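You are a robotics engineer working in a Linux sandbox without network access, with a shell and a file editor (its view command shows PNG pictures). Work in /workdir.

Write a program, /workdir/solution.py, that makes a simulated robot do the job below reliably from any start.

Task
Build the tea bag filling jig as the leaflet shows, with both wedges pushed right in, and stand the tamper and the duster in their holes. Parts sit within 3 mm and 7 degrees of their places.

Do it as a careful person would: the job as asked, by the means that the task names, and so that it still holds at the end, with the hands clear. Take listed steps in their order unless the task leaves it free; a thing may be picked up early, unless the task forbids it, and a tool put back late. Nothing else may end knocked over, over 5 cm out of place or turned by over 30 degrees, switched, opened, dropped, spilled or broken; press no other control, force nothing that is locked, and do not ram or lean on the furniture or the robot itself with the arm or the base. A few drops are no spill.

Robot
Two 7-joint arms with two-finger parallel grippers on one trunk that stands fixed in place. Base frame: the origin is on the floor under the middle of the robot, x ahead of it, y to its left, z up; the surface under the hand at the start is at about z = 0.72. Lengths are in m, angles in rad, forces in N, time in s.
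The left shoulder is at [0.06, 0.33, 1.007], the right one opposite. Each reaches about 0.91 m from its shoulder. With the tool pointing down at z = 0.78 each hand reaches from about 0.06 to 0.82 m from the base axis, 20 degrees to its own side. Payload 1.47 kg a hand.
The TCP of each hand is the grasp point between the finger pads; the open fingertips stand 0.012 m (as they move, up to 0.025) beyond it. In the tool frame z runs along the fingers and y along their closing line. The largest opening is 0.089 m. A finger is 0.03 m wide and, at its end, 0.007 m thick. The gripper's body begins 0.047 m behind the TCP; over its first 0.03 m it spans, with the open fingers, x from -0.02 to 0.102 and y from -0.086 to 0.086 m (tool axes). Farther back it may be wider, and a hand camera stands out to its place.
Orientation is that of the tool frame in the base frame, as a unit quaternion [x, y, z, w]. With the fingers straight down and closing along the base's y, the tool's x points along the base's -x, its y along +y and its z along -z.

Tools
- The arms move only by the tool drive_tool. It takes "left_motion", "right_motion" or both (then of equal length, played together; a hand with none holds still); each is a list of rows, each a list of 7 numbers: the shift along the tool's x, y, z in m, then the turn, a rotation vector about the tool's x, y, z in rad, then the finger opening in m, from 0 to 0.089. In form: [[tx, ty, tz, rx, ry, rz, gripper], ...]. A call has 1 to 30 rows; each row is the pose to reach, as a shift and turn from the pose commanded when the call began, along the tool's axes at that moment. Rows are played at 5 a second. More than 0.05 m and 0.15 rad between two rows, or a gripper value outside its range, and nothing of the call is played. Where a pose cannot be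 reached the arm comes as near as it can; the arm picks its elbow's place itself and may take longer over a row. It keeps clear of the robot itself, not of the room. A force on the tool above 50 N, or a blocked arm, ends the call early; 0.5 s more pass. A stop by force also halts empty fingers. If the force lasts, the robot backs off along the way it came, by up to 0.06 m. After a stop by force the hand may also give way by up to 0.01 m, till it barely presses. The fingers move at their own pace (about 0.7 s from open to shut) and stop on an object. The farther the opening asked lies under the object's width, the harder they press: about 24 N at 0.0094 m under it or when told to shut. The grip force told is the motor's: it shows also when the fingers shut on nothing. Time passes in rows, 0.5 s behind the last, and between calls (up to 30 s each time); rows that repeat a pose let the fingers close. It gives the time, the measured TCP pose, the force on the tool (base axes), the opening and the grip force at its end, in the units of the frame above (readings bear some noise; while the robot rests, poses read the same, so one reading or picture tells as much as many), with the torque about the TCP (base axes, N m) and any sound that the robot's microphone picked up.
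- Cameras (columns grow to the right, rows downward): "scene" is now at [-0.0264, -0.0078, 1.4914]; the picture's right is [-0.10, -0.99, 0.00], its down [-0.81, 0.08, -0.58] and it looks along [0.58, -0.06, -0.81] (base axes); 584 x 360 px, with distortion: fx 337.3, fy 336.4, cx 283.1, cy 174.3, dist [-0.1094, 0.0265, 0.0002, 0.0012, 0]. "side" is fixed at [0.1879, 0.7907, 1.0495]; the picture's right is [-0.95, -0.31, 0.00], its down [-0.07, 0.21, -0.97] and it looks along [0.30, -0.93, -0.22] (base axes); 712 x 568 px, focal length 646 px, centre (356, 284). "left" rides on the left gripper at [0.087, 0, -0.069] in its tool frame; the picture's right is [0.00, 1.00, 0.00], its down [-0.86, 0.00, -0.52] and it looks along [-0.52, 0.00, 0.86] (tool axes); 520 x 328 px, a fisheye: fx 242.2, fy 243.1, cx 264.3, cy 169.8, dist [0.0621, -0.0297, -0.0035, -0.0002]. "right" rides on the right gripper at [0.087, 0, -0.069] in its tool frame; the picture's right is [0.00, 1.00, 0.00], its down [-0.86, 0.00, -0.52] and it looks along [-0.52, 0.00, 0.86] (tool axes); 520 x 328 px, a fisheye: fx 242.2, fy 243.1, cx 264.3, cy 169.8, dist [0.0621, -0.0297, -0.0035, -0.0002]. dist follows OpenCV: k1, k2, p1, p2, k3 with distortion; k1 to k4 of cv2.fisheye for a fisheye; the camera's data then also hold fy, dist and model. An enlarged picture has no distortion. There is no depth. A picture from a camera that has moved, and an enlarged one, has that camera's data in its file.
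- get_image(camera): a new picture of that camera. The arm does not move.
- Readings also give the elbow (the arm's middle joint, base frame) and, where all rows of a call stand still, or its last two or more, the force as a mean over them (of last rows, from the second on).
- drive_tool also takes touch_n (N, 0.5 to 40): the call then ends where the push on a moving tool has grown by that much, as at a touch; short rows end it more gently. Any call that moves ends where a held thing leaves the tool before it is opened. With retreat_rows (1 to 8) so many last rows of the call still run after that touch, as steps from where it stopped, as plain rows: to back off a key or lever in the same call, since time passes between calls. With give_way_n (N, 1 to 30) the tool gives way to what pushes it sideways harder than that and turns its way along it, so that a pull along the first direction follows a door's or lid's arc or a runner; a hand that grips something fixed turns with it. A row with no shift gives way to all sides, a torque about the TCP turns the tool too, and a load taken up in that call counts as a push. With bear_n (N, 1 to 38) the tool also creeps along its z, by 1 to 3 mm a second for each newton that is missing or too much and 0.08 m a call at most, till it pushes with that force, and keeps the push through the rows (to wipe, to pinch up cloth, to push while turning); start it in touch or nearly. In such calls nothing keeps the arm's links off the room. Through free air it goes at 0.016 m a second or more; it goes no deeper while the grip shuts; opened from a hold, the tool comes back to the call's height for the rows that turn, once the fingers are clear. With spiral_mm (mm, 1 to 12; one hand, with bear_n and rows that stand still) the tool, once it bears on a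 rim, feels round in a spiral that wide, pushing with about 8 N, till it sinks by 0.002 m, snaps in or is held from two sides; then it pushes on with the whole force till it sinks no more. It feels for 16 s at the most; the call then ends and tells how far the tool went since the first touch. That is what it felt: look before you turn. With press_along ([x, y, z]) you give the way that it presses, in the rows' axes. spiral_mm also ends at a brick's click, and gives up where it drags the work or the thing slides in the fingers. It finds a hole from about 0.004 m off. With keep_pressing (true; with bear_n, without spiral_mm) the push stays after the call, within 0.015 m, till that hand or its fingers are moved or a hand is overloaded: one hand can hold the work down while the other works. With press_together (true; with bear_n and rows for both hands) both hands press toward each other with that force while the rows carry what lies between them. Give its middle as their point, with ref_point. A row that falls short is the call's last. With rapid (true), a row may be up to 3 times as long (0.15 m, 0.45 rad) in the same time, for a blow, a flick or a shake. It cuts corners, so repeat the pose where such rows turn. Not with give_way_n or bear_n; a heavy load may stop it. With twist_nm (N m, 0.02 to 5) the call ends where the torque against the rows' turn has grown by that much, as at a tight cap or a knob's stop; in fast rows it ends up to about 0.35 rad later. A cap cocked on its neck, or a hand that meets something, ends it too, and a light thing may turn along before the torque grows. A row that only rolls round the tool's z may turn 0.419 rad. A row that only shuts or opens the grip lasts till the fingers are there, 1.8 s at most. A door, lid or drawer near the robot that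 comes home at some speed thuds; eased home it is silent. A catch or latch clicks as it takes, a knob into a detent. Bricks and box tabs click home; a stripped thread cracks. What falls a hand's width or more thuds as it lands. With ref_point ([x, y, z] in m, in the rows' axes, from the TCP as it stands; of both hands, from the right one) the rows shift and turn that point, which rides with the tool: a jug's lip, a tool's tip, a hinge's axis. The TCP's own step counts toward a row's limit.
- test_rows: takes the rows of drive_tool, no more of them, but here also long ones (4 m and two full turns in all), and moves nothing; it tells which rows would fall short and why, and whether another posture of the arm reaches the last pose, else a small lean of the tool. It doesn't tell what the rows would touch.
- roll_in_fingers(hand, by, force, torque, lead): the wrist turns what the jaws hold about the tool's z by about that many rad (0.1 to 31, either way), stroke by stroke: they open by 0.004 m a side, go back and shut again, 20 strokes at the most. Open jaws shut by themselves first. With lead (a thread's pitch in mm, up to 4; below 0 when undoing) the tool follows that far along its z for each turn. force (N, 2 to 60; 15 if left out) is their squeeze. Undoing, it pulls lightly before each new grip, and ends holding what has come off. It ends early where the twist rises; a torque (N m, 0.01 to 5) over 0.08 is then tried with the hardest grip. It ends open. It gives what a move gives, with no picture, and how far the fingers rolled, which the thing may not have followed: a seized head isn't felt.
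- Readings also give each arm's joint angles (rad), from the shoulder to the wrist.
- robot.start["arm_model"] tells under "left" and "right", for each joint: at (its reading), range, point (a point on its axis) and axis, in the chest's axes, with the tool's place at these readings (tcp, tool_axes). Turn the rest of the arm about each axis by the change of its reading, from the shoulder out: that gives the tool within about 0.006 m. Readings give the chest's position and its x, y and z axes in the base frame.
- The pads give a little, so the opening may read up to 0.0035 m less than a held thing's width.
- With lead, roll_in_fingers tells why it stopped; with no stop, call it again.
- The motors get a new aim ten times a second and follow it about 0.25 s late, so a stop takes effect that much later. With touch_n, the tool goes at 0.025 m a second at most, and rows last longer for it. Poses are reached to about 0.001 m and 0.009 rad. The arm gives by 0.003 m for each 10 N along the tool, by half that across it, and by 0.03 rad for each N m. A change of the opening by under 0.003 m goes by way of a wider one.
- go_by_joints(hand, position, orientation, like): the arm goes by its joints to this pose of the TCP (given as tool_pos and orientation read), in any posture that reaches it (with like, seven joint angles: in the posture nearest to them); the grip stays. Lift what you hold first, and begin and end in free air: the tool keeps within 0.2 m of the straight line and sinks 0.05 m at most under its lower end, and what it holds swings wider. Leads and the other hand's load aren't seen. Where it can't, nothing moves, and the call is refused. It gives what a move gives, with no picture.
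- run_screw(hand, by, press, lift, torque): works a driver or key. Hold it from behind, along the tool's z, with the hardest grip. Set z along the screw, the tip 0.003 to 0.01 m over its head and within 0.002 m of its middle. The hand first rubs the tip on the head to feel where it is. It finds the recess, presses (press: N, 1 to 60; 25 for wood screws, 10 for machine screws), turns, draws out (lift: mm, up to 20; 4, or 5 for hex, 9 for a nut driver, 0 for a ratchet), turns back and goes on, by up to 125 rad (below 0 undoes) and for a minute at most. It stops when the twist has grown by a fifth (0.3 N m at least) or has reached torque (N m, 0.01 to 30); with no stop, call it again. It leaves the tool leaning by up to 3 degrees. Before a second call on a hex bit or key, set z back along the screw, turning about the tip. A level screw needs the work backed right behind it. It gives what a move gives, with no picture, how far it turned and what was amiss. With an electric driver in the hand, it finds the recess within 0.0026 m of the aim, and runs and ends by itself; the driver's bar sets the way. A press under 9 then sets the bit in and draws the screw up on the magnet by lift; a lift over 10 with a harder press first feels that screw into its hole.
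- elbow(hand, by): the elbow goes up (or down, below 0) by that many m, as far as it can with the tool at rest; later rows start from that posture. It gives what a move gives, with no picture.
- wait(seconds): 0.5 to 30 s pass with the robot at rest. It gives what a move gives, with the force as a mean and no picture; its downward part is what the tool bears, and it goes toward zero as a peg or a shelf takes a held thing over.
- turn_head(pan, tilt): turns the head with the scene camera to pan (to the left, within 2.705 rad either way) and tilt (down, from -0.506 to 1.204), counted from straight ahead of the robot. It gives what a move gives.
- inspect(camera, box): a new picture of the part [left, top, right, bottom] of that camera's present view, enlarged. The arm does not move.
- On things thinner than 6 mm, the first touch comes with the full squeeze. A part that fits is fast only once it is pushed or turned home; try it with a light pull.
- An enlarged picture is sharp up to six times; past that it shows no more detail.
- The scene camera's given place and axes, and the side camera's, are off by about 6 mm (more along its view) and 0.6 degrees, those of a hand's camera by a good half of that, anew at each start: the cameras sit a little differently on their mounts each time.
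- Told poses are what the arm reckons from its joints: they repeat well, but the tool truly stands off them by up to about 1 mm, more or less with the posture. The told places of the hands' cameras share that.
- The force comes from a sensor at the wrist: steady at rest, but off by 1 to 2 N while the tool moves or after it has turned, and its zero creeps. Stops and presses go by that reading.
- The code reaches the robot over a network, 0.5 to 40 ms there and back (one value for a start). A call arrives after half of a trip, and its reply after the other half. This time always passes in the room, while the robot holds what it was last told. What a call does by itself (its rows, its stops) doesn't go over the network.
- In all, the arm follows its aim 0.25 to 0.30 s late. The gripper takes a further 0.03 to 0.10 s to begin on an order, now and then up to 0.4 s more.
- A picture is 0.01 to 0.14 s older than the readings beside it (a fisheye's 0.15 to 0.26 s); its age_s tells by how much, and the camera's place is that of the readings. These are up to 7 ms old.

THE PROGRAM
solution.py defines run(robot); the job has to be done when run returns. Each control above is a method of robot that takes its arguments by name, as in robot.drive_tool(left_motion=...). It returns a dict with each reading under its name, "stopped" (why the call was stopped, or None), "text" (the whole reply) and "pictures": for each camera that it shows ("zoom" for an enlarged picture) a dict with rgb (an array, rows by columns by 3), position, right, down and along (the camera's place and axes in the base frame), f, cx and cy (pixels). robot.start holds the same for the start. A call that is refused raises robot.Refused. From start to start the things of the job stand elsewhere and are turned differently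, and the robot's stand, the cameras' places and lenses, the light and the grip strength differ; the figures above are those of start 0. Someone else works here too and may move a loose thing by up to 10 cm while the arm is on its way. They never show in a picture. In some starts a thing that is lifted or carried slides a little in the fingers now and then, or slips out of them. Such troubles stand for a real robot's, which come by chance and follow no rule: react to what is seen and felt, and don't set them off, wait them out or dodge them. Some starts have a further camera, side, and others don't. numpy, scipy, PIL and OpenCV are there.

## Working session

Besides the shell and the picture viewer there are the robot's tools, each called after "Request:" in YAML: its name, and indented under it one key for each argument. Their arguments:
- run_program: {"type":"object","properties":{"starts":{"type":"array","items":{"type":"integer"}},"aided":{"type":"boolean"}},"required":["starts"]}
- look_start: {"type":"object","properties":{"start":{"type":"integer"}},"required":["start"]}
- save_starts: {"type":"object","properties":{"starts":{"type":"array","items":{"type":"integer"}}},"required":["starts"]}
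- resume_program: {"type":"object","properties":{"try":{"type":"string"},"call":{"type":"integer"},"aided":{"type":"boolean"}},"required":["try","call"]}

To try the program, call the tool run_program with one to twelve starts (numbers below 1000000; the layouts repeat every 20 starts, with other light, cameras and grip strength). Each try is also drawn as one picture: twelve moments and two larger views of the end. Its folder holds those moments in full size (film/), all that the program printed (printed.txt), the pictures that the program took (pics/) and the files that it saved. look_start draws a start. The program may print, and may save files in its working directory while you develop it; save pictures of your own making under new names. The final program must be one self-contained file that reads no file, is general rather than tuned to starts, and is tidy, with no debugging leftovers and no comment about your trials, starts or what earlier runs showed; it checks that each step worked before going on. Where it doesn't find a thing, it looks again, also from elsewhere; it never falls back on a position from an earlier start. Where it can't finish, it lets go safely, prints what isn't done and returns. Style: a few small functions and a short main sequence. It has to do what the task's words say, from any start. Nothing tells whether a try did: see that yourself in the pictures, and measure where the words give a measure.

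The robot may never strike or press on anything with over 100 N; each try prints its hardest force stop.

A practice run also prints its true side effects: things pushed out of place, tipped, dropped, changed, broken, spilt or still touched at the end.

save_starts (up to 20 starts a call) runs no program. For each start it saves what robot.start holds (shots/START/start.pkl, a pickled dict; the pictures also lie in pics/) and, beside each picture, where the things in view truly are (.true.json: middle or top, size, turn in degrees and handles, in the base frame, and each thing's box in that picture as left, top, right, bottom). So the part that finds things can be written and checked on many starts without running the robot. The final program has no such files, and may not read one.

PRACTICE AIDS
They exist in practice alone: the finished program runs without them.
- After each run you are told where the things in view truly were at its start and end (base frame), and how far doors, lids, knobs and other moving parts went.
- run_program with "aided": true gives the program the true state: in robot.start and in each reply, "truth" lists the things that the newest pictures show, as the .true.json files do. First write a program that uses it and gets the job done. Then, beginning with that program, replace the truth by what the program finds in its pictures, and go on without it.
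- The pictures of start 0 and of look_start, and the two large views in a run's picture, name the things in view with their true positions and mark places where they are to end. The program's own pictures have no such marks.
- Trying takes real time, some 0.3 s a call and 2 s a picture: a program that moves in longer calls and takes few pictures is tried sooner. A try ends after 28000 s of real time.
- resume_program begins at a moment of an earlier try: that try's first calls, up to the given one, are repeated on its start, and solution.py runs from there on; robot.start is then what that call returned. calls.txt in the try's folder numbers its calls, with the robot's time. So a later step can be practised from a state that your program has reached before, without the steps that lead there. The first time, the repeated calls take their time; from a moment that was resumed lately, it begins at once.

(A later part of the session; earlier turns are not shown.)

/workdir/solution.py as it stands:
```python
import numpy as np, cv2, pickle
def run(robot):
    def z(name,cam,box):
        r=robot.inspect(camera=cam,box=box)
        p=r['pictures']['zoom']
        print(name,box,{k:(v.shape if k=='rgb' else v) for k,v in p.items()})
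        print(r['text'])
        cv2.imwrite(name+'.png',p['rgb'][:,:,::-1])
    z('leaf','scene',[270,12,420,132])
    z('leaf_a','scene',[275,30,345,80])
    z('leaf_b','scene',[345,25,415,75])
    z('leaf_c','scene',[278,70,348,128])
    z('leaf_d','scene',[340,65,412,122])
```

View /workdir/v/leaf.png

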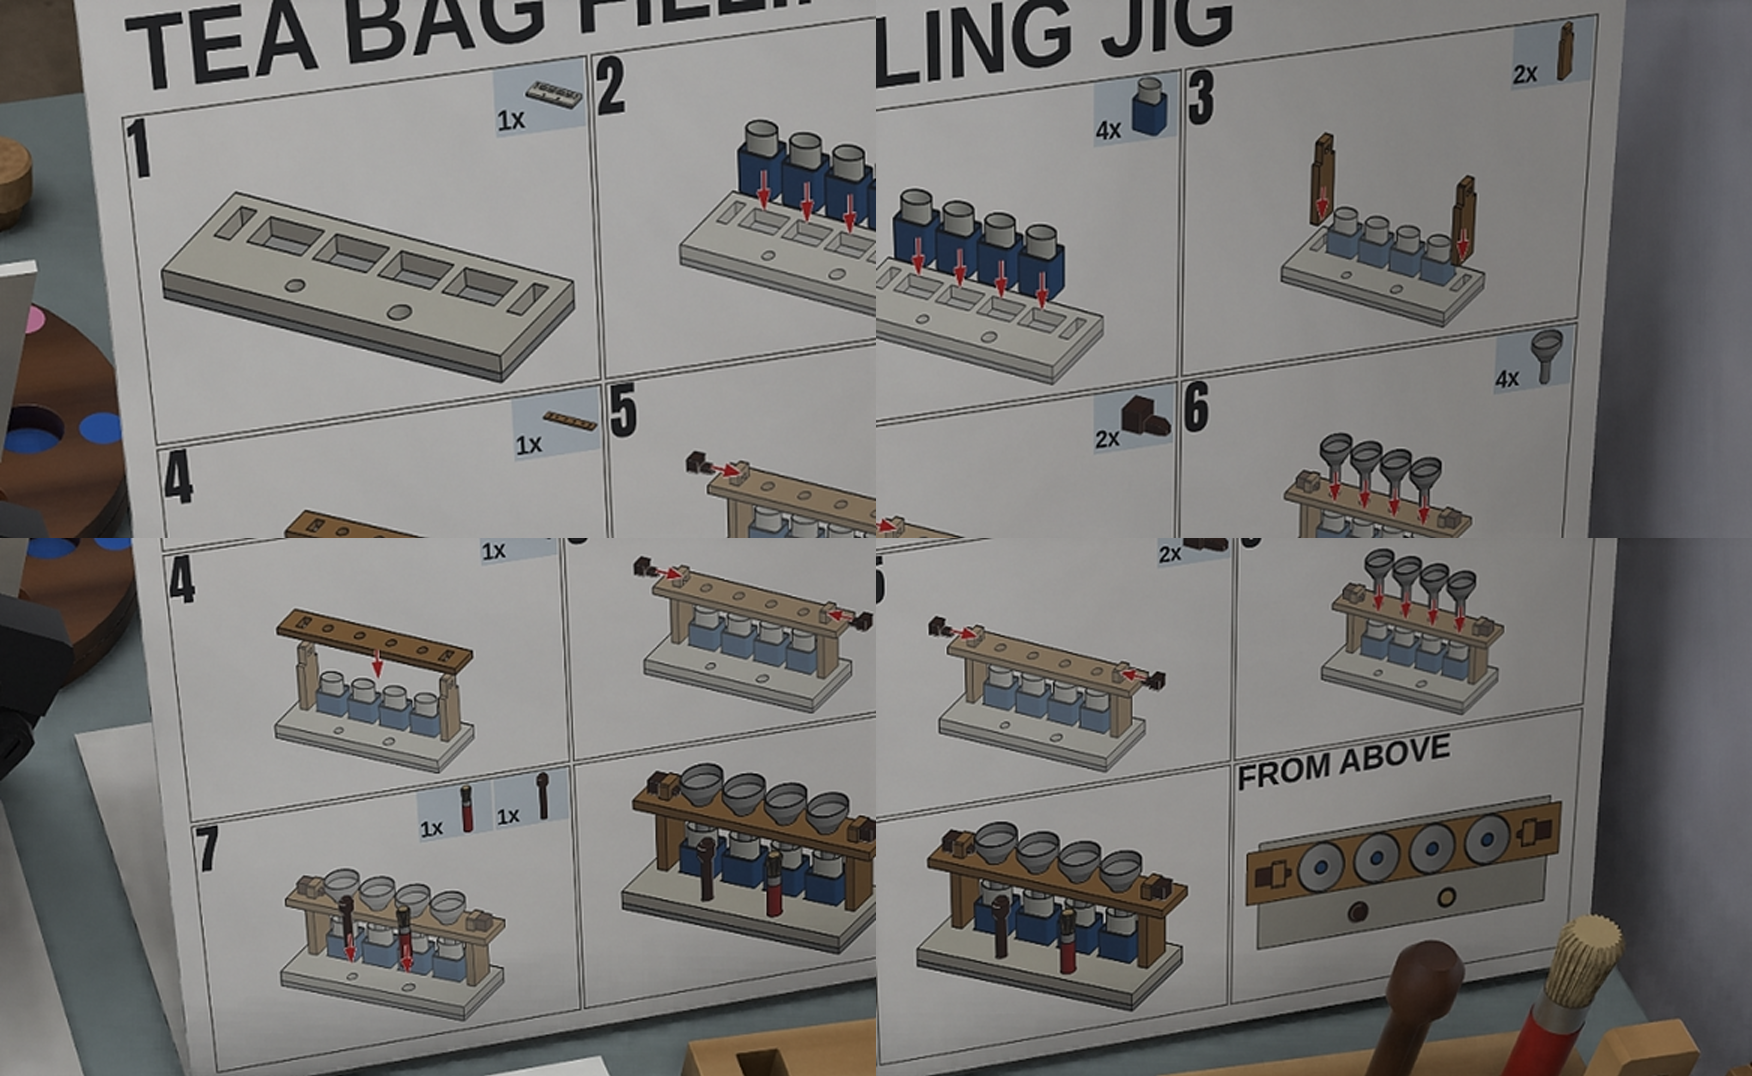

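```bash
cd /workdir; mkdir -p dev; cat > dev/mv.py <<'EOF'
import numpy as np, cv2, pickle
from scipy.spatial.transform import Rotation as Rot
DOWN=np.diag([-1.,1,-1])
def Rz(a): return Rot.from_euler('z',a).as_matrix()
def tool(yaw=0,tilt=0): return Rz(yaw)@DOWN@Rot.from_euler('y',tilt).as_matrix()
class B:
    def __init__(s,robot): s.r=robot; s.last=robot.start; s.gap={'left':0.089,'right':0.089}; s.shots={}
    def pose(s,h): return np.array(s.last[h+'_tool_pos']),Rot.from_quat(s.last[h+'_orientation']).as_matrix()
    def go(s,h,p,R=None,gap=None,step=0.04,**kw):
        p0,R0=s.pose(h)
        if R is None: R=R0
        d=R0.T@(np.array(p)-p0); w=Rot.from_matrix(R0.T@R).as_rotvec()
        n=int(max(1,np.ceil(np.linalg.norm(d)/step),np.ceil(np.linalg.norm(w)/0.14)))
        if gap is not None: s.gap[h]=gap
        rows=[[*(d*k/n),*(w*k/n),s.gap[h]] for k in range(1,n+1)]
        s.last=s.r.drive_tool(**{h+'_motion':[[float(x) for x in r] for r in rows]},**kw)
        p1,R1=s.pose(h)
        print('go',h,np.round(p,4),'err mm',np.round((p1-p)*1000,1),'rot',np.round(Rot.from_matrix(R1@R.T).as_rotvec(),4),s.last['stopped'],np.round(s.last[h+'_joint angles'],2),'t',s.last['clock'])
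        return s.last
    def zoom(s,name,cam,box):
        p=s.r.inspect(camera=cam,box=[int(b) for b in box])['pictures']['zoom']; s.shots[name]=p
        cv2.imwrite(name+'.png',p['rgb'][:,:,::-1]); return p
    def img(s,name,cam):
        p=s.r.get_image(camera=cam)['pictures'][cam]; s.shots[name]=p
        cv2.imwrite(name+'.png',p['rgb'][:,:,::-1]); return p
    def save(s): pickle.dump(s.shots,open('shots.pkl','wb'))
EOF
cat dev/mv.py > solution.py; cat >> solution.py <<'EOF'
def aim(b,h,target,yaw,elev,dist):
    # camera looks at target from given elevation
    tilt=elev-np.arctan2(0.8557,0.5175)
    R=Rz(yaw)@Rot.from_euler('y',tilt).as_matrix()@DOWN
    al=R@np.array([-0.5175,0,0.8557])
    cam=np.array(target)-al*dist
    p=cam-R@np.array([0.087,0,-0.069])
    b.go(h,p,R); b.go(h,p,R)
def run(robot):
    b=B(robot)
    r=b.go('left',[0.38,0.25,1.0],tool())
    print(r.keys()); print(r['text'])
    print(robot.start.get('truth'))
    aim(b,'right',[0.59,-0.115,0.744],0,np.pi/2,0.30)
    b.img('base_full','right')
    b.zoom('base_all','right',[114,75,414,265])
    b.zoom('base_l','right',[114,115,274,225])
    b.zoom('base_r','right',[254,115,414,225])
    aim(b,'right',[0.46,-0.14,0.732],0,np.pi/2,0.30)
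    b.zoom('bar_all','right',[114,75,414,265])
    b.zoom('bar_l','right',[114,115,274,225])
    b.zoom('bar_r','right',[254,115,414,225])
    aim(b,'right',[0.378,-0.13,0.76],0,np.pi/2,0.24)
    b.zoom('holder_top','right',[214,138,314,202])
    aim(b,'right',[0.378,-0.13,0.76],0,0.9,0.24)
    b.zoom('holder_side','right',[184,120,344,220])
    aim(b,'right',[0.56,-0.361,0.79],0.3,0.7,0.28)
    b.zoom('upright_side','right',[154,100,374,240])
    b.img('upr_full','right')
    aim(b,'right',[0.56,-0.361,0.83],0,np.pi/2,0.22)
    b.zoom('upright_top','right',[184,120,344,220])
    aim(b,'left',[0.372,0.143,0.729],0,np.pi/2,0.2)
    b.zoom('wedge_top','left',[220,142,308,198])
    aim(b,'left',[0.372,0.143,0.729],0,0.8,0.24)
    b.zoom('wedge_side','left',[220,142,308,198])
    aim(b,'left',[0.436,0.147,0.76],0,0.8,0.24)
    b.zoom('funnel_side','left',[184,120,344,220])
    b.zoom('s_funnel','side',[230,390,350,495])
    b.zoom('s_wedge','side',[320,385,440,480])
    b.zoom('s_upr','side',[320,225,440,320])
    b.save()
EOF
```

```text
(no output)
```

Request:
run_program:
  starts: [0]
  aided: true

```text
start 0: the program ran to its end; ended at 27 s after 37 calls; force stops 0; side effects: none; picture: runs/003_start0/film.png
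truly, at the start (base frame, m): jig base middle [0.59, -0.115, 0.732], turned -90.0 degrees; bag holder middle [0.378, -0.13, 0.757], turned 71.0 degrees; bag holder middle [0.468, -0.508, 0.757], turned 53.0 degrees; bag holder middle [0.48, -0.412, 0.757], turned 1.0 degrees; bag holder middle [0.411, -0.39, 0.757], turned -128.0 degrees; upright middle [0.555, -0.452, 0.783], turned -43.0 degrees; upright middle [0.56, -0.361, 0.783], turned -163.0 degrees; funnel bar middle [0.46, -0.14, 0.726], turned -93.0 degrees; locking wedge middle [0.368, -0.038, 0.729], turned -65.0 degrees; locking wedge middle [0.372, 0.143, 0.729], turned 78.0 degrees; leaf funnel middle [0.436, 0.147, 0.757], turned -40.0 degrees; leaf funnel middle [0.629, 0.268, 0.761], turned -86.0 degrees; leaf funnel middle [0.598, 0.138, 0.757], turned 79.0 degrees; leaf funnel middle [0.425, 0.27, 0.757], turned -105.0 degrees; leaf tamper middle [0.632, -0.445, 0.771], turned -90.0 degrees; leaf duster middle [0.632, -0.5, 0.772], turned -90.0 degrees
truly, at the end (base frame, m): jig base middle [0.59, -0.115, 0.732], turned -90.0 degrees; bag holder middle [0.378, -0.13, 0.757], turned 71.0 degrees; bag holder middle [0.468, -0.508, 0.757], turned 53.0 degrees; bag holder middle [0.48, -0.412, 0.757], turned 1.0 degrees; bag holder middle [0.411, -0.39, 0.757], turned -128.0 degrees; upright middle [0.555, -0.452, 0.783], turned -43.0 degrees; upright middle [0.56, -0.361, 0.783], turned -163.0 degrees; funnel bar middle [0.46, -0.14, 0.726], turned -93.0 degrees; locking wedge middle [0.368, -0.038, 0.729], turned -65.0 degrees; locking wedge middle [0.372, 0.143, 0.729], turned 78.0 degrees; leaf funnel middle [0.436, 0.147, 0.757], turned -40.0 degrees; leaf funnel middle [0.629, 0.268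, 0.761], turned -86.0 degrees; leaf funnel middle [0.598, 0.138, 0.757], turned 79.0 degrees; leaf funnel middle [0.425, 0.27, 0.757], turned -105.0 degrees; leaf tamper middle [0.632, -0.445, 0.771], turned -90.0 degrees; leaf duster middle [0.632, -0.5, 0.772], turned -90.0 degrees
2.98] t 7.3
go right [ 0.4167 -0.13    0.8959] err mm [ 0.2  0.6 -0.7] rot [0.     0.0028 0.    ] None [ 0.82  0.32 -0.47  1.88  0.31  1.52 -2.92] t 8.8
go right [ 0.4167 -0.13    0.8959] err mm [ 0.3 -0.6  0.6] rot [0.     0.0028 0.    ] None [ 0.82  0.31 -0.47  1.88  0.31  1.52 -2.92] t 9.6
go right [ 0.3238 -0.13    0.8906] err mm [-0.2 -0.3 -0.1] rot [ 0.0039 -0.0092  0.0022] None [ 0.9  -0.46 -0.22  2.73 -0.26  0.77 -2.26] t 11.2
go right [ 0.3238 -0.13    0.8906] err mm [-0.1  1.2 -0.3] rot [-0.0056  0.0008 -0.0064] None [ 0.91 -0.44 -0.22  2.72 -0.26  0.78 -2.26] t 11.9
go right [ 0.4553 -0.3934  0.933 ] err mm [-16.9  34.6  -8. ] rot [-0.0096  0.038  -0.0302] stopped in row 8 (right hand): the arm was blocked (forearm on something outside); the commanded pose is now the measured one [ 0.82 -0.7  -0.94  2.64 -0.67  0.78 -3.03] t 14.8
go right [ 0.4553 -0.3934  0.933 ] err mm [-18.2  29.4 -12.2] rot [-0.0221  0.0481 -0.0257] stopped in row 1 (right hand): the arm was blocked (forearm on something outside); the commanded pose is now the measured one [ 0.83 -0.7  -0.95  2.64 -0.69  0.79 -3.04] t 16.2
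go right [ 0.5987 -0.361   0.9459] err mm [-159.9   -0.8  -27. ] rot [ 0.1036 -0.7857  0.264 ] stopped in row 2 (right hand): the arm was blocked (forearm on something outside); the commanded pose is now the measured one [ 0.86 -0.68 -0.97  2.61 -0.67  0.81 -3.03] t 17.1
go right [ 0.5987 -0.361   0.9459] err mm [-160.1   -3.   -28.7] rot [ 0.0998 -0.7797  0.2584] stopped in row 2 (right hand): the arm was blocked (forearm on something outside); the commanded pose is now the measured one [ 0.86 -0.67 -0.97  2.61 -0.67  0.81 -3.03] t 17.9
go left [0.4107 0.143  0.8249] err mm [ 0.6  0.1 -0.8] rot [0.0025 0.0028 0.0014] None [ 0.6   0.37 -0.24  2.    0.27  1.32 -2.92] t 19.7
go left [0.4107 0.143  0.8249] err mm [ 0.1 -0.1  0.7] rot [0.0011 0.0009 0.0039] None [ 0.6   0.37 -0.23  2.    0.27  1.32 -2.92] t 20.5
go left [0.3051 0.143  0.8535] err mm [-0.4  0.5 -0.6] rot [-0.0075 -0.0037 -0.0049] None [ 0.67 -0.5   0.04  2.92 -0.24  0.55 -2.24] t 23.1
go left [0.3051 0.143  0.8535] err mm [ 0.3 -0.5  0.2] rot [ 0.0024 -0.0057 -0.0037] None [ 0.67 -0.49  0.05  2.91 -0.24  0.56 -2.23] t 23.9
go left [0.3691 0.147  0.8845] err mm [-0.8  0.1 -0.5] rot [0.0015 0.0025 0.0042] None [ 0.63 -0.37 -0.05  2.72 -0.25  0.62 -2.36] t 25.7
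go left [0.3691 0.147  0.8845] err mm [ 0.1 -0.3  0.6] rot [0.0015 0.0025 0.0042] None [ 0.63 -0.37 -0.05  2.72 -0.25  0.62 -2.36] t 26.5
```

```bash
cd /workdir; head -c 3500 runs/003_start0/printed.txt; cat > dev/mont.py <<'EOF'
import sys,cv2,numpy as np
out=sys.argv[1]; cols=int(sys.argv[2]); sc=float(sys.argv[3])
ims=[cv2.imread(f) for f in sys.argv[4:]]
h,w=[int(round(x*sc)) for x in ims[0].shape[:2]]
res=[]
for im in ims:
    k=min(h/im.shape[0],w/im.shape[1])
    a=cv2.resize(im,None,fx=k,fy=k,interpolation=cv2.INTER_CUBIC if k>1 else cv2.INTER_AREA)
    c=np.zeros((h,w,3),np.uint8); c[:a.shape[0],:a.shape[1]]=a[:h,:w]; res.append(c)
while len(res)%cols: res.append(np.zeros((h,w,3),np.uint8))
cv2.imwrite(out,np.vstack([np.hstack(res[i:i+cols]) for i in range(0,len(res),cols)]))
EOF
cd runs/003_start0; python ../../dev/mont.py ../../v/m.png 3 1.1 base_all.png base_l.png base_r.png bar_l.png holder_top.png holder_side.png wedge_top.png wedge_side.png funnel_side.png s_funnel.png s_wedge.png s_upr.png; ls film
```

```text
go left [0.38 0.25 1.  ] err mm [-1.   0.4 -0.3] rot [-0.004  0.    -0.004] None [ 0.54 -0.52 -0.25  2.42 -0.13  1.24 -2.78] t 1.6
dict_keys(['stopped', 'text', 'clock', 'left_tool_pos', 'left_orientation', 'left_wrist_force', 'left_ft_torque', 'left_finger_gap', 'left_finger_force', 'left_joint angles', 'left_elbow', 'right_tool_pos', 'right_orientation', 'right_wrist_force', 'right_ft_torque', 'right_finger_gap', 'right_finger_force', 'right_joint angles', 'right_elbow', "left joints allow a turn about the tool's z of", 'chest position', 'chest axes', 'head pan, tilt', 'truth', 'pictures'])
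clock: 1.6
left_tool_pos: [0.379, 0.2504, 0.9997]
left_orientation: [0.002, 1.0, -0.002, 0.0]
left_wrist_force: [0.3, 0.1, -0.3]
left_ft_torque: [-0.01, 0.05, 0.0]
left_finger_gap: 0.0888
left_finger_force: 0.1
left_joint angles: [0.541, -0.524, -0.25, 2.417, -0.129, 1.236, -2.779]
left_elbow: [-0.0211, 0.394, 1.286]
right_tool_pos: [0.3779, -0.2671, 1.0674]
right_orientation: [-0.001, 1.0, 0.0, 0.0]
right_wrist_force: [0.0, -0.1, 0.1]
right_ft_torque: [0.01, -0.01, 0.01]
right_finger_gap: 0.0888
right_finger_force: 0.0
right_joint angles: [0.922, -0.637, -0.524, 2.231, -0.302, 1.485, -2.628]
right_elbow: [-0.002, -0.4549, 1.27]
left joints allow a turn about the tool's z of: [1.396, -6.283]
chest position: [-0.0002, 0.0, 1.007]
chest axes: [[1.0, 0.0001, 0.0], [-0.0001, 1.0, 0.0], [0.0, 0.0, 1.0]]
head pan, tilt: [-0.103, 0.951]
[{'name': 'jig base', 'centre': [0.59, -0.115, 0.732], 'size': [0.324, 0.11, 0.024], 'yaw': -90.0, 'tilt': 0, 'foot_top_z': [0.72, 0.744]}, {'name': 'bag holder', 'centre': [0.378, -0.13, 0.757], 'size': [0.05, 0.034, 0.074], 'yaw': 71.0, 'tilt': 0, 'foot_top_z': [0.72, 0.794]}, {'name': 'bag holder', 'centre': [0.468, -0.508, 0.757], 'size': [0.05, 0.034, 0.074], 'yaw': 53.0, 'tilt': 0, 'foot_top_z': [0.72, 0.794]}, {'name': 'bag holder', 'centre': [0.48, -0.412, 0.757], 'size': [0.05, 0.034, 0.074], 'yaw': 1.0, 'tilt': 0, 'foot_top_z': [0.72, 0.794]}, {'name': 'bag holder', 'centre': [0.411, -0.39, 0.757], 'size': [0.05, 0.034, 0.074], 'yaw': -128.0, 'tilt': 0, 'foot_top_z': [0.72, 0.794]}, {'name': 'upright', 'centre': [0.555, -0.452, 0.783], 'size': [0.014, 0.04, 0.127], 'yaw': -43.0, 'tilt': 0, 'foot_top_z': [0.72, 0.847]}, {'name': 'upright', 'centre': [0.56, -0.361, 0.783], 'size': [0.014, 0.04, 0.127], 'yaw': -163.0, 'tilt': 0, 'foot_top_z':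 [0.72, 0.847]}, {'name': 'funnel bar', 'centre': [0.46, -0.14, 0.726], 'size': [0.35, 0.054, 0.012], 'yaw': -93.0, 'tilt': 0, 'foot_top_z': [0.72, 0.732]}, {'name': 'locking wedge', 'centre': [0.368, -0.038, 0.729], 'size': [0.039, 0.018, 0.018], 'yaw': -65.0, 'tilt': 0, 'foot_top_z': [0.72, 0.738]}, {'name': 'locking wedge', 'centre': [0.372, 0.143, 0.729], 'size': [0.039, 0.018, 0.018], 'yaw': 78.0, 'tilt': 0, 'foot_top_z': [0.72, 0.738]}, {'name': 'leaf funnel', 'centre': [0.436, 0.147, 0.757], 'size': [0.052, 0.052, 0.075], 'yaw': -40.0, 'tilt': 0, 'foot_top_z': [0.72, 0.795]}, {'name': 'leaf funnel', 'centre': [0.629, 0.268, 0.761], 'size': [0.052, 0.052, 0.075], 'yaw': -86.0, 'tilt': 0, 'foot_top_z': [0.724, 0.799]}, {'name': 'leaf funnel', 'centre': [0.598, 0.138, 0.757], 'size': [0.052, 0.052, 0.075], 'yaw': 79.0, 'tilt': 0, 'foot_top_z': [0.72, 0.795]}, {'name': 'leaf funnel', 'centre': [0.425, 0.27, 0.757], 'size': [0.052, 0.052, 0.075], 'yaw': -105.0, 'tilt': 0, 'foot_top_z': [0.72, 0.795]}, {'name': 'leaf tamper', 'centre': [0.632, -0.445, 0.771], 'size': [0.022, 0.00_0s.png
01_0s.png
02_5s.png
03_5s.png
04_11s.png
05_11s.png
06_16s.png
07_16s.png
08_23s.png
09_23s.png
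10_27s.png
11_27s.png
```

View /workdir/v/m.png

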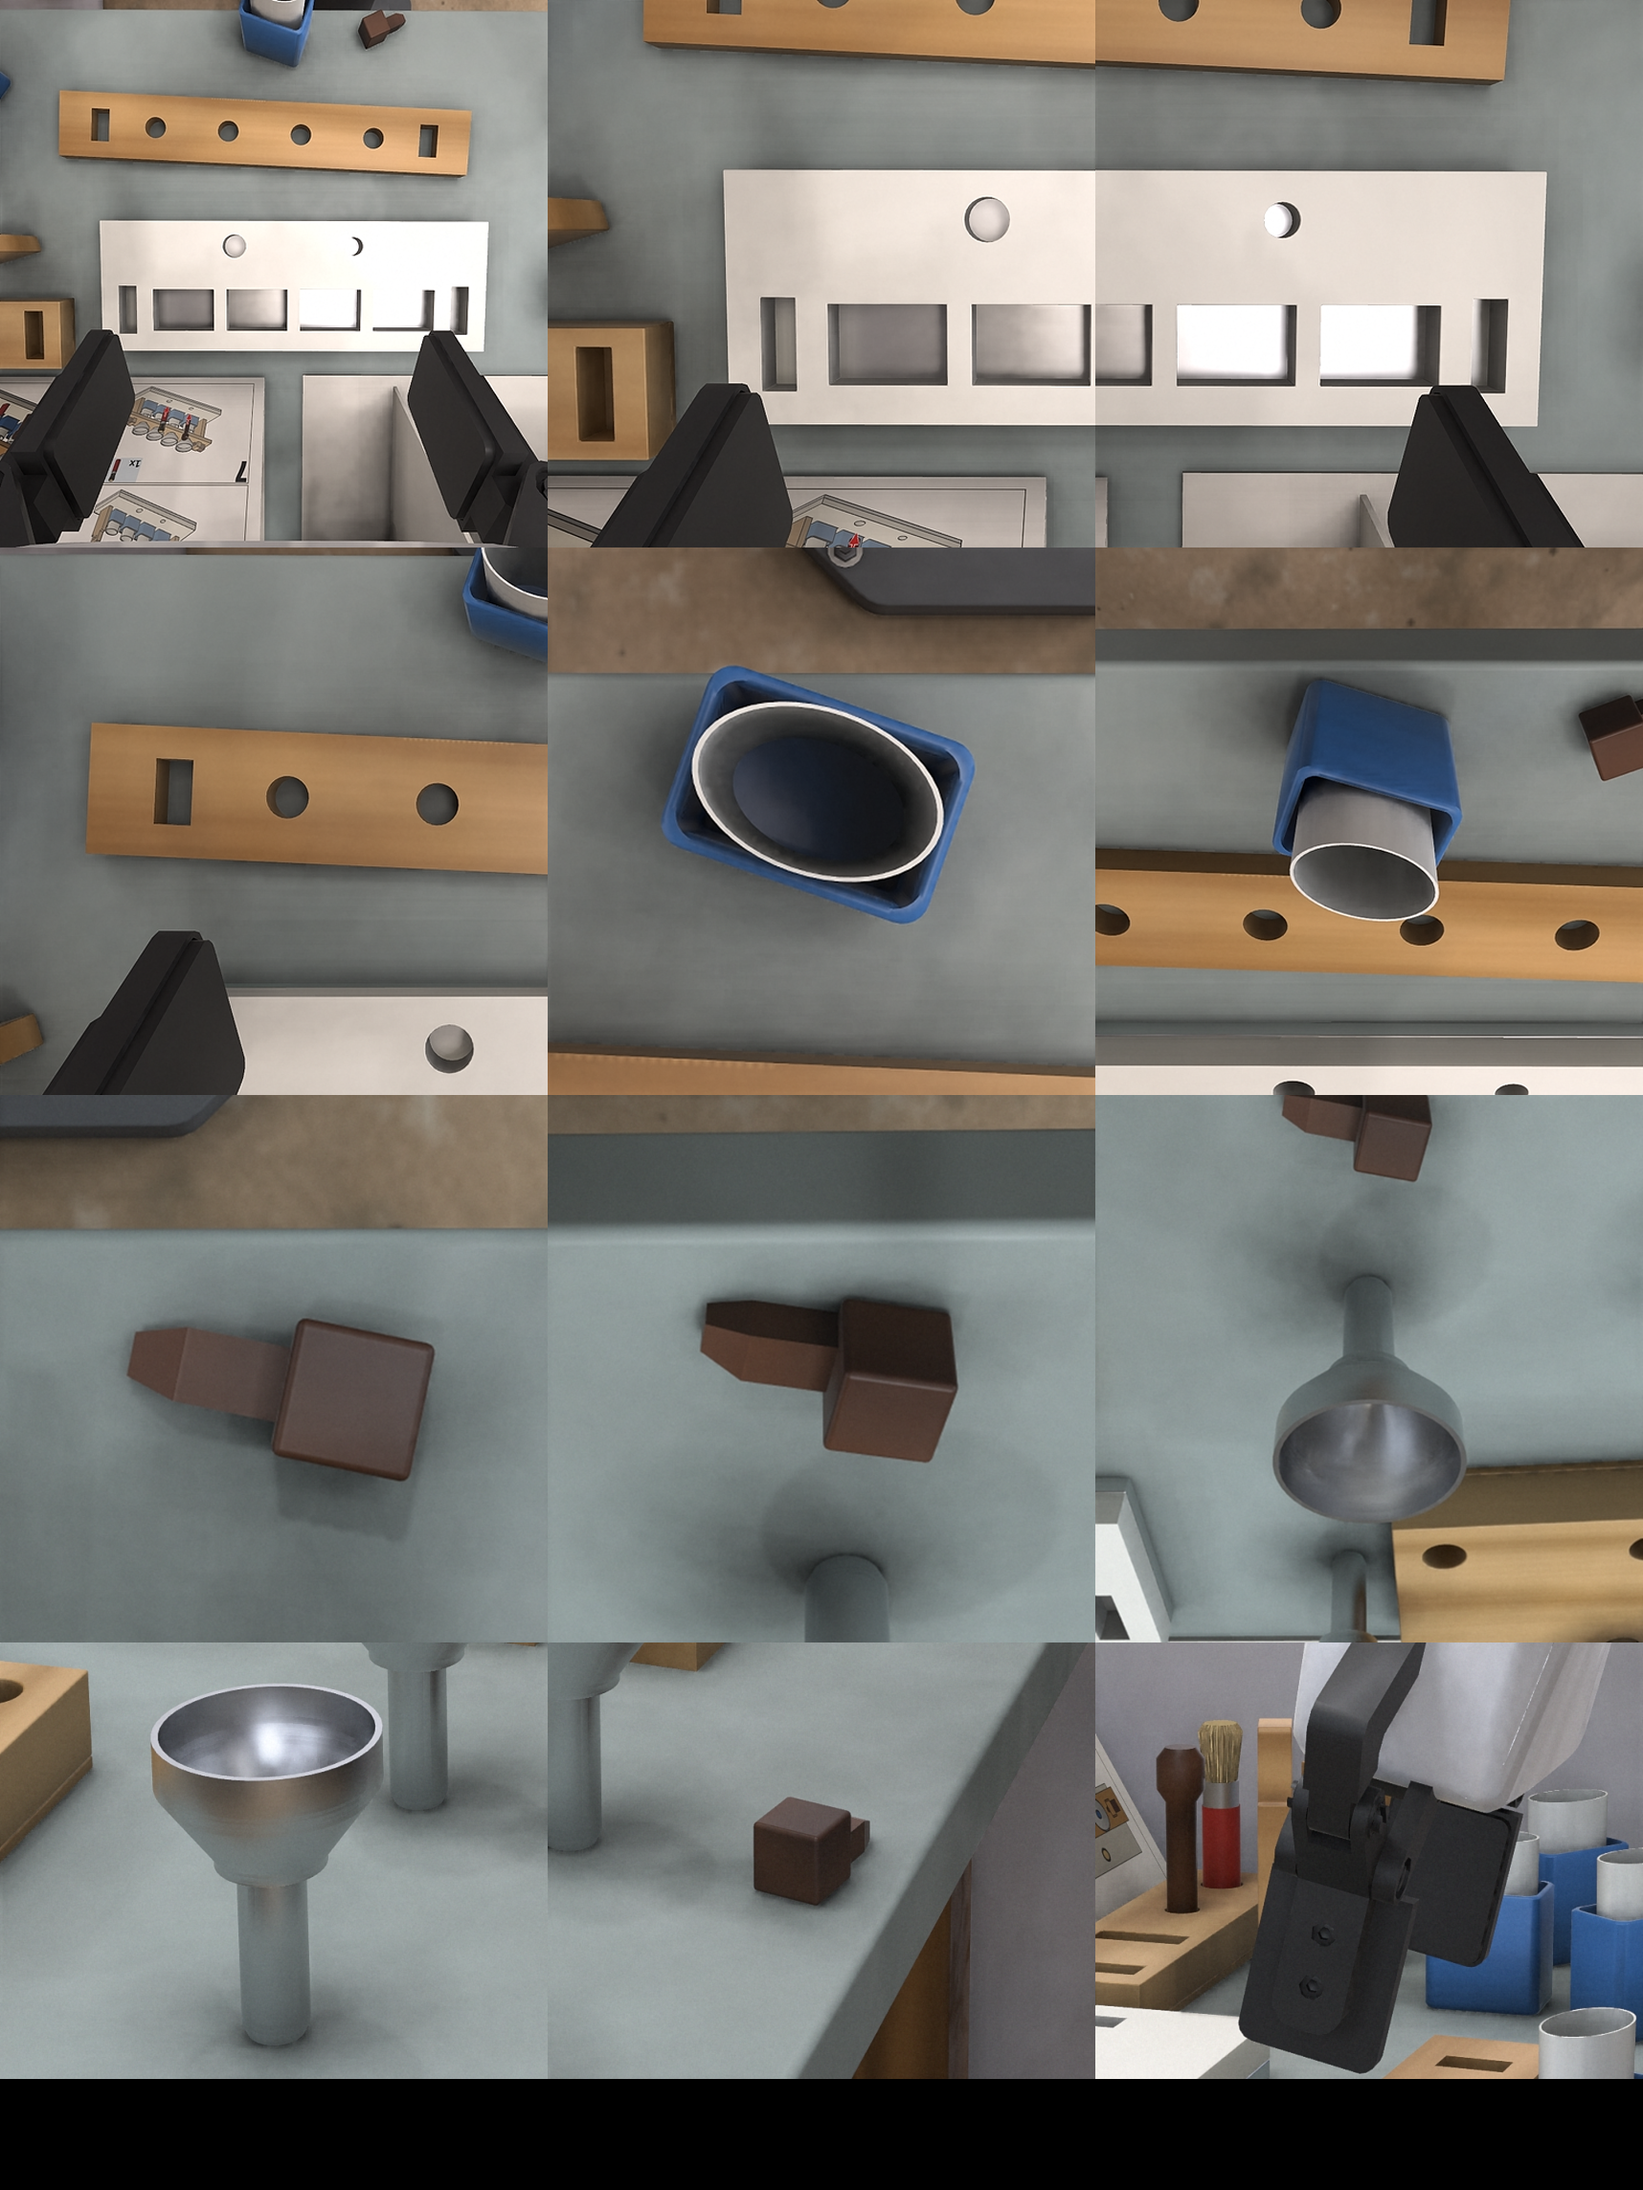

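View /workdir/runs/003_start0/film.png

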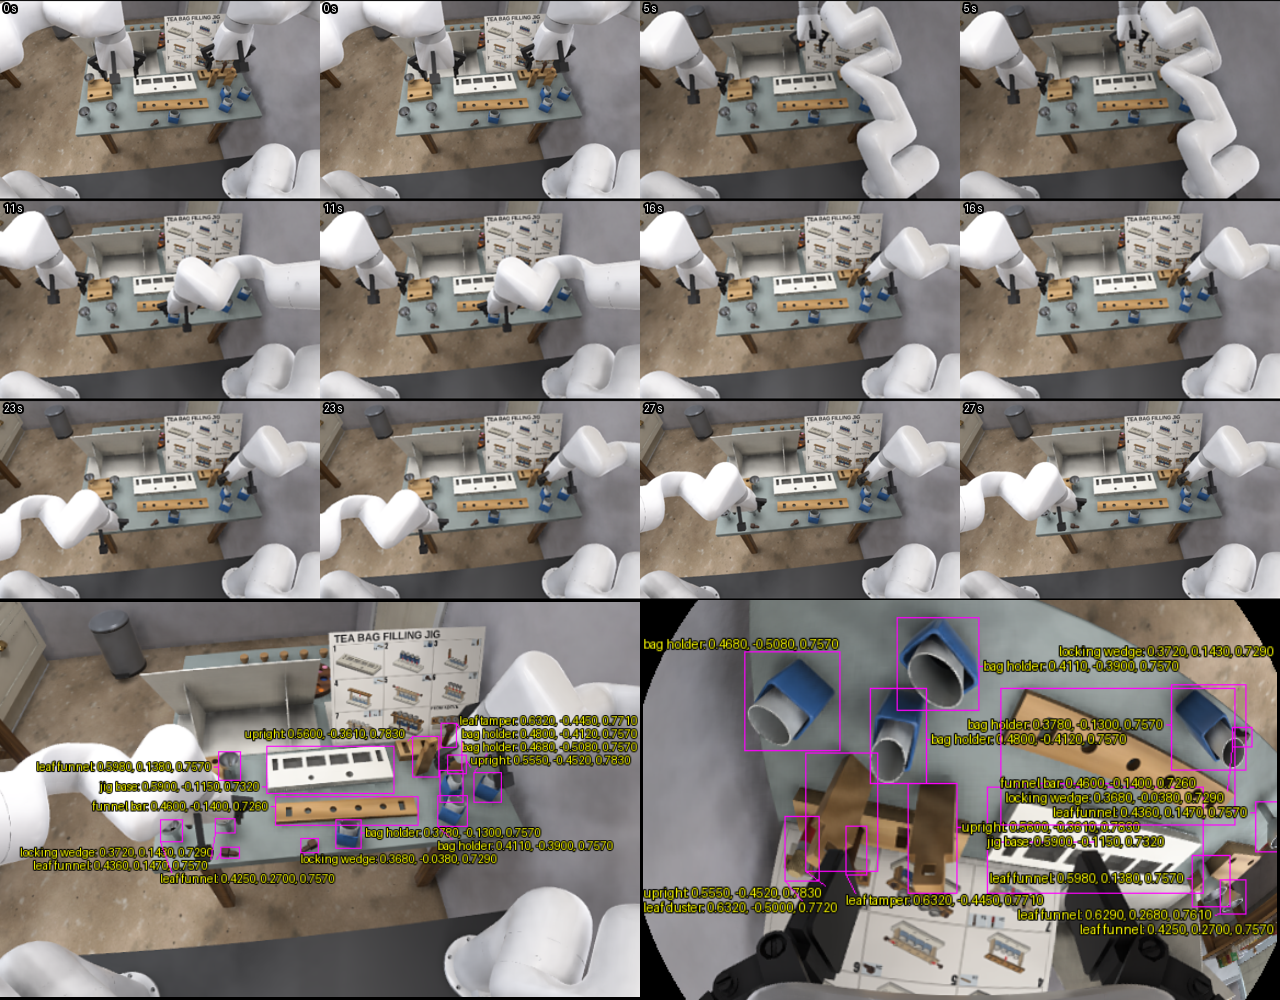

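```bash
cd /workdir; cat > dev/geo.py <<'EOF'
import numpy as np, cv2, pickle, json
def axes(p): return np.array([p['right'],p['down'],p['along']],float)
def proj(p,X):
    c=(np.asarray(X,float)-p['position'])@axes(p).T
    m=p.get('model'); fy=p.get('fy',p['f'])
    x=c[...,0]/c[...,2]; y=c[...,1]/c[...,2]
    if m=='fisheye':
        r=np.hypot(c[...,0],c[...,1])+1e-12; t=np.arctan2(r,c[...,2]); k=p['dist']
        td=t*(1+k[0]*t**2+k[1]*t**4+k[2]*t**6+k[3]*t**8); x=c[...,0]/r*td; y=c[...,1]/r*td
    elif m=='radial':
        k=p['dist']; r2=x*x+y*y; s=1+k[0]*r2+k[1]*r2**2+k[4]*r2**3
        x,y=x*s+2*k[2]*x*y+k[3]*(r2+2*x*x),y*s+k[2]*(r2+2*y*y)+2*k[3]*x*y
    return np.stack([p['f']*x+p['cx'],fy*y+p['cy']],-1)
def ray(p,uv):
    uv=np.asarray(uv,float)
    d=np.stack([(uv[...,0]-p['cx'])/p['f'],(uv[...,1]-p['cy'])/p['f'],np.ones(uv.shape[:-1])],-1)
    return d@axes(p)
def onz(p,uv,z):
    d=ray(p,uv); return p['position']+d*((z-p['position'][2])/d[...,2])[...,None]
def rect(p,o,ex,ey,w,h,res):
    u,v=np.meshgrid(np.arange(-w/2,w/2,res),np.arange(-h/2,h/2,res))
    X=np.array(o)+u[...,None]*np.array(ex)+v[...,None]*np.array(ey)
    m=proj(p,X).astype(np.float32)
    return cv2.remap(p['rgb'],m[...,0],m[...,1],cv2.INTER_LINEAR)
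def load(f):
    p=json.load(open(f.replace('.png','.json')))
    p={k:(np.array(v) if isinstance(v,list) else v) for k,v in p.items()}
    p['rgb']=cv2.imread(f)[:,:,::-1].copy(); return p
EOF
cat > dev/m1.py <<'EOF'
import sys; sys.path.insert(0,'dev')
from geo import *
S=pickle.load(open('runs/003_start0/shots.pkl','rb'))
for n,p in S.items(): print(n,p['rgb'].shape,p['f'],p['cx'],p['cy'],p['position'],p['age_s'])
def edges(prof,x0,res,thr=8):
    g=np.abs(np.gradient(cv2.GaussianBlur(prof[:,None].astype(np.float32),(1,0),sigmaX=0.1,sigmaY=2)[:,0]))
    out=[]
    for i in range(2,len(g)-2):
        if g[i]>g[i-1] and g[i]>=g[i+1] and g[i]>thr:
            out.append(round((x0+(i+0.5*(g[i-1]-g[i+1])/(g[i-1]-2*g[i]+g[i+1]))*res)*1000,2))
    return out
res=0.0002
for n in ['base_l','base_r']:
    p=S[n]
    im=rect(p,[0.59,-0.115,0.744],[0,1,0],[1,0,0],0.4,0.16,res).astype(float).mean(2)
    for x in [0.018,-0.033]:
        r=int((x+0.08)/res); print(n,'x',x,edges(im[r-3:r+4].mean(0),-0.2,res,1.5))
    for y in [-0.135,-0.09,-0.048,-0.03,0.03,0.048,0.09,0.135]:
        c=int((y+0.2)/res); print(n,'y',y,edges(im[:,c-3:c+4].mean(1),-0.08,res,1.5))
a=np.radians(-93); ex=np.array([-np.cos(a),-np.sin(a),0]); ey=np.array([ex[1],-ex[0],0])
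for n in ['bar_l','bar_r']:
    p=S[n]
    im=rect(p,[0.46,-0.14,0.732],ex,ey,0.4,0.16,res)[:,:,0].astype(float)
    for x in [0]:
        r=int((x+0.08)/res); print(n,'x',x,edges(im[r-3:r+4].mean(0),-0.2,res,2.5))
    for y in [-0.135,-0.09,-0.03,0.03,0.09,0.135]:
        c=int((y+0.2)/res); print(n,'y',y,edges(im[:,c-3:c+4].mean(1),-0.08,res,2.5))
EOF
python dev/m1.py | sed 's/np.float[0-9]*(\([-0-9.]*\))/\1/g'
```

```text
base_full (328, 520, 3) 242.2 264.3 169.8 [ 0.5564 -0.133   1.0554] 0.193
base_all (520, 520, 3) 353.7 260.4 259.4 [ 0.5564 -0.133   1.0554] 0.209
base_l (520, 520, 3) 692.8 491.7 259.1 [ 0.5565 -0.133   1.0554] 0.212
base_r (520, 520, 3) 693.7 29.8 259.1 [ 0.5565 -0.133   1.0554] 0.195
bar_all (520, 520, 3) 353.7 260.4 259.4 [ 0.4602 -0.1416  1.0339] 0.195
bar_l (520, 520, 3) 692.8 491.7 259.1 [ 0.4602 -0.1416  1.0339] 0.222
bar_r (520, 520, 3) 693.7 29.8 259.1 [ 0.4602 -0.1416  1.0339] 0.205
holder_top (520, 520, 3) 1238.0 261.5 258.6 [ 0.3785 -0.1315  1.0018] 0.191
holder_side (520, 520, 3) 754.0 260.8 259.2 [ 0.2285 -0.1291  0.9492] 0.214
upright_side (520, 520, 3) 525.8 260.6 259.4 [ 0.3379 -0.3921  0.9646] 0.204
upr_full (328, 520, 3) 242.2 264.3 169.8 [ 0.3379 -0.3921  0.9646] 0.22
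upright_top (520, 520, 3) 754.0 260.8 259.2 [ 0.3409 -0.3913  0.9648] 0.206
wedge_top (520, 520, 3) 1413.0 261.6 258.7 [0.3737 0.1426 0.93  ] 0.175
wedge_side (520, 520, 3) 1413.0 261.6 258.7 [0.2061 0.1427 0.9018] 0.169
funnel_side (520, 520, 3) 754.0 260.8 259.2 [0.2707 0.1458 0.9339] 0.18
s_funnel (568, 712, 3) 3497.5 713.0 -573.4 [0.1879 0.7907 1.0495] 0.016
s_wedge (568, 712, 3) 3836.2 213.6 -597.1 [0.1879 0.7907 1.0495] 0.049
s_upr (568, 712, 3) 3836.2 213.6 352.2 [0.1879 0.7907 1.0495] 0.019
base_l x 0.018 [-198.83, -186.34, -184.65, -163.43, -148.9, -147.29, -142.71, -135.41, -133.97, -120.23, -117.04, -115.42, -72.16, -69.04, -58.45, -56.49, -10.5, -7.31, -5.37]
base_l x -0.033 [-163.34, -59.49, -57.55, -55.4, -46.27, -43.57, -5.49]
base_l y -0.135 [-59.44, -5.18, 32.18, 35.55, 49.97, 70.87, 72.9, 77.93, 78.87]
base_l y -0.09 [-59.39, -2.38, 27.04, 29.58, 32.88, 50.07, 71.4, 73.06, 78.04, 78.98]
base_l y -0.048 [-59.29, -47.66, -46.61, -31.44, -29.43, -2.34, 27.66, 29.56, 32.92, 50.24, 71.48, 73.17, 78.15, 79.11]
base_l y -0.03 [-59.24, -2.51, -1.6, -0.54, 27.3, 29.72, 32.99, 50.25, 71.71, 73.18]
base_l y 0.03 []
base_l y 0.048 []
base_l y 0.09 []
base_l y 0.135 []
base_r x 0.018 [-31.67, -10.34, -7.24, 3.63, 49.96, 52.84, 54.61, 65.15, 106.34, 109.98, 116.38, 133.6, 137.12, 145.03, 159.43]
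base_r x -0.033 [-31.55, 42.29, 49.92, 53.72, 159.69]
base_r y -0.135 []
base_r y -0.09 []
base_r y -0.048 []
base_r y -0.03 [-59.27, -2.5, 27.08, 28.31, 29.68, 33.05, 50.2, 71.77, 73.24]
base_r y 0.03 [-59.08, -2.81, -1.77, 27.82, 29.94, 33.2, 50.32, 68.69, 70.16, 71.26]
base_r y 0.048 [-60.35, -59.06, -45.9, -44.55, -42.46, -33.21, -31.64, -30.54, -2.62, -1.7, 28.19, 29.94, 33.22, 50.41, 68.36, 70.2, 71.29]
base_r y 0.09 [-58.91, -1.69, 28.08, 30.11, 33.33, 50.51, 70.31, 71.4]
base_r y 0.135 [-58.79, -4.59, 32.79, 36.17, 37.68]
bar_l x 0 [-176.32, -148.93, -143.42, -133.82, -101.81, -87.22, -39.84, -25.6, 13.2]
bar_l y -0.135 [-31.5, -18.06, 8.93, 22.34, 52.53]
bar_l y -0.09 [-31.68, -12.2, 2.7, 22.14, 73.69, 77.47]
bar_l y -0.03 [-32.02, -13.34, 3.21, 21.82, 70.64, 74.44]
bar_l y 0.03 []
bar_l y 0.09 []
bar_l y 0.135 []
bar_r x 0 [-12.17, 21.94, 35.81, 83.97, 97.35, 129.94, 145.14, 172.4]
bar_r y -0.135 []
bar_r y -0.09 []
bar_r y -0.03 []
bar_r y 0.03 [-32.2, -14.01, 3.27, 21.52, 67.7, 71.44]
bar_r y 0.09 [-32.56, -14.36, 3.01, 21.22, 64.71, 68.41]
bar_r y 0.135 [-32.78, -19.47, 7.65, 21.01, 39.6]
```

```bash
cd /workdir; cat >> dev/mv.py <<'EOF'
def fk(m,q):
    R=np.eye(3); t=np.zeros(3); P=[];A=[]
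    for p,a,d in zip(np.array(m['point']),np.array(m['axis']),q-np.array(m['at'])):
        a=a/np.linalg.norm(a)
        P.append(R@p+t); A.append(R@a)
        Q=Rot.from_rotvec(a*d).as_matrix()
        t=t+R@(p-Q@p); R=R@Q
    c=np.array([0,0,1.007])
    return R@np.array(m['tcp'])+t+c,R@np.array(m['tool_axes']).T,np.array(P)+c,np.array(A)
def ik(m,p,R):
    q=np.array([0,0,0,1.6,0,1.4,0.]); s=1 if m['point'][0][1]>0 else -1
    q[0]=-s*np.arctan2(p[1]-m['point'][0][1],p[0]-0.06)
    _,R0,_,A=fk(m,q); q[6]=np.arctan2(np.cross(R0[:,0],R[:,0])@A[6],R0[:,0]@R[:,0])
    idx=[0,1,3,4,5,6]
    for i in range(100):
        p0,R0,P,A=fk(m,q)
        e=np.r_[p-p0,0.3*Rot.from_matrix(R@R0.T).as_rotvec()]
        if np.linalg.norm(e)<1e-5: break
        J=np.vstack([np.cross(A,p0-P).T,0.3*A.T])[:,idx]
        dq=np.linalg.solve(J.T@J+1e-4*np.eye(6),J.T@e); q[idx]+=dq*min(1,0.4/np.abs(dq).max())
    q[6]=(q[6]+np.pi)%(2*np.pi)-np.pi
    return q,np.linalg.norm(e)
def jgo(b,h,p,R):
    p=np.array(p,float)
    q,e=ik(b.r.start['arm_model'][h],p,R)
    try:
        t=b.last['clock']
        b.last=b.r.go_by_joints(hand=h,position=[float(x) for x in p],orientation=[float(x) for x in Rot.from_matrix(R).as_quat()],like=[float(x) for x in q])
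        p1,R1=b.pose(h)
        print('jgo',h,np.round(p,3),'like',np.round(q,2),round(e,4),'got',np.round(b.last[h+'_joint angles'],2),'err',np.round((p1-p)*1000,1),np.round(Rot.from_matrix(R1@R.T).as_rotvec(),4),b.last['stopped'],'dt',round(b.last['clock']-t,1))
    except b.r.Refused as ex: print('refused',np.round(q,2),ex)
def campose(target,yaw,elev,dist):
    tilt=elev-np.arctan2(0.8557,0.5175)
    R=Rz(yaw)@Rot.from_euler('y',tilt).as_matrix()@DOWN
    cam=np.array(target)-R@np.array([-0.5175,0,0.8557])*dist
    return cam-R@np.array([0.087,0,-0.069]),R
EOF
cat dev/mv.py > solution.py; cat >> solution.py <<'EOF'
def run(robot):
    b=B(robot)
    a=np.arctan2(0.79-0.3,0.188-0.35)
    for nm,yaw in [('f',a+np.pi),('s',a-np.pi/2)]:
        jgo(b,'left',[0.35,0.3,1.0],tool(yaw))
        for g in [0.089,0.055,0.03,0.0]:
            if nm=='s' and g in (0.055,0.03): continue
            b.go('left',b.pose('left')[0],gap=g); b.go('left',b.pose('left')[0],gap=g)
            print(b.last['left_finger_gap'])
            p=b.zoom(f'g{nm}{int(g*1000)}','side',[156,10,556,290]); p['tool']=b.pose('left'); p['gap']=b.last['left_finger_gap']
            if nm=='f':
                p=b.zoom(f'own{int(g*1000)}','left',[114,130,414,328]); p['tool']=b.pose('left')
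        p=b.img('gfull'+nm,'side'); p['tool']=b.pose('left')
    jgo(b,'right',*campose([0.59,-0.40,0.79],-0.2,0.75,0.33))
    b.zoom('upright_side','right',[184,100,344,240])
    jgo(b,'right',*campose([0.56,-0.40,0.79],-0.9,0.75,0.30))
    b.zoom('upright_side2','right',[184,100,344,240])
    jgo(b,'right',*campose([0.56,-0.41,0.83],-0.4,np.pi/2,0.26))
    b.zoom('upright_top','right',[184,120,344,220])
    jgo(b,'right',[0.4,-0.33,1.05],tool(-1.0))
    jgo(b,'left',[0.3,0.4,1.05],tool(1.0))
    b.zoom('s_tools','side',[320,225,410,310])
    b.img('scene','scene')
    b.last=robot.turn_head(pan=-0.7,tilt=0.8); b.img('scene_r','scene')
    b.last=robot.turn_head(pan=0.7,tilt=0.8); b.img('scene_l','scene')
    b.last=robot.turn_head(pan=-0.1,tilt=0.6); b.img('scene_u','scene')
    b.save()
EOF
```

```text
(no output)
```

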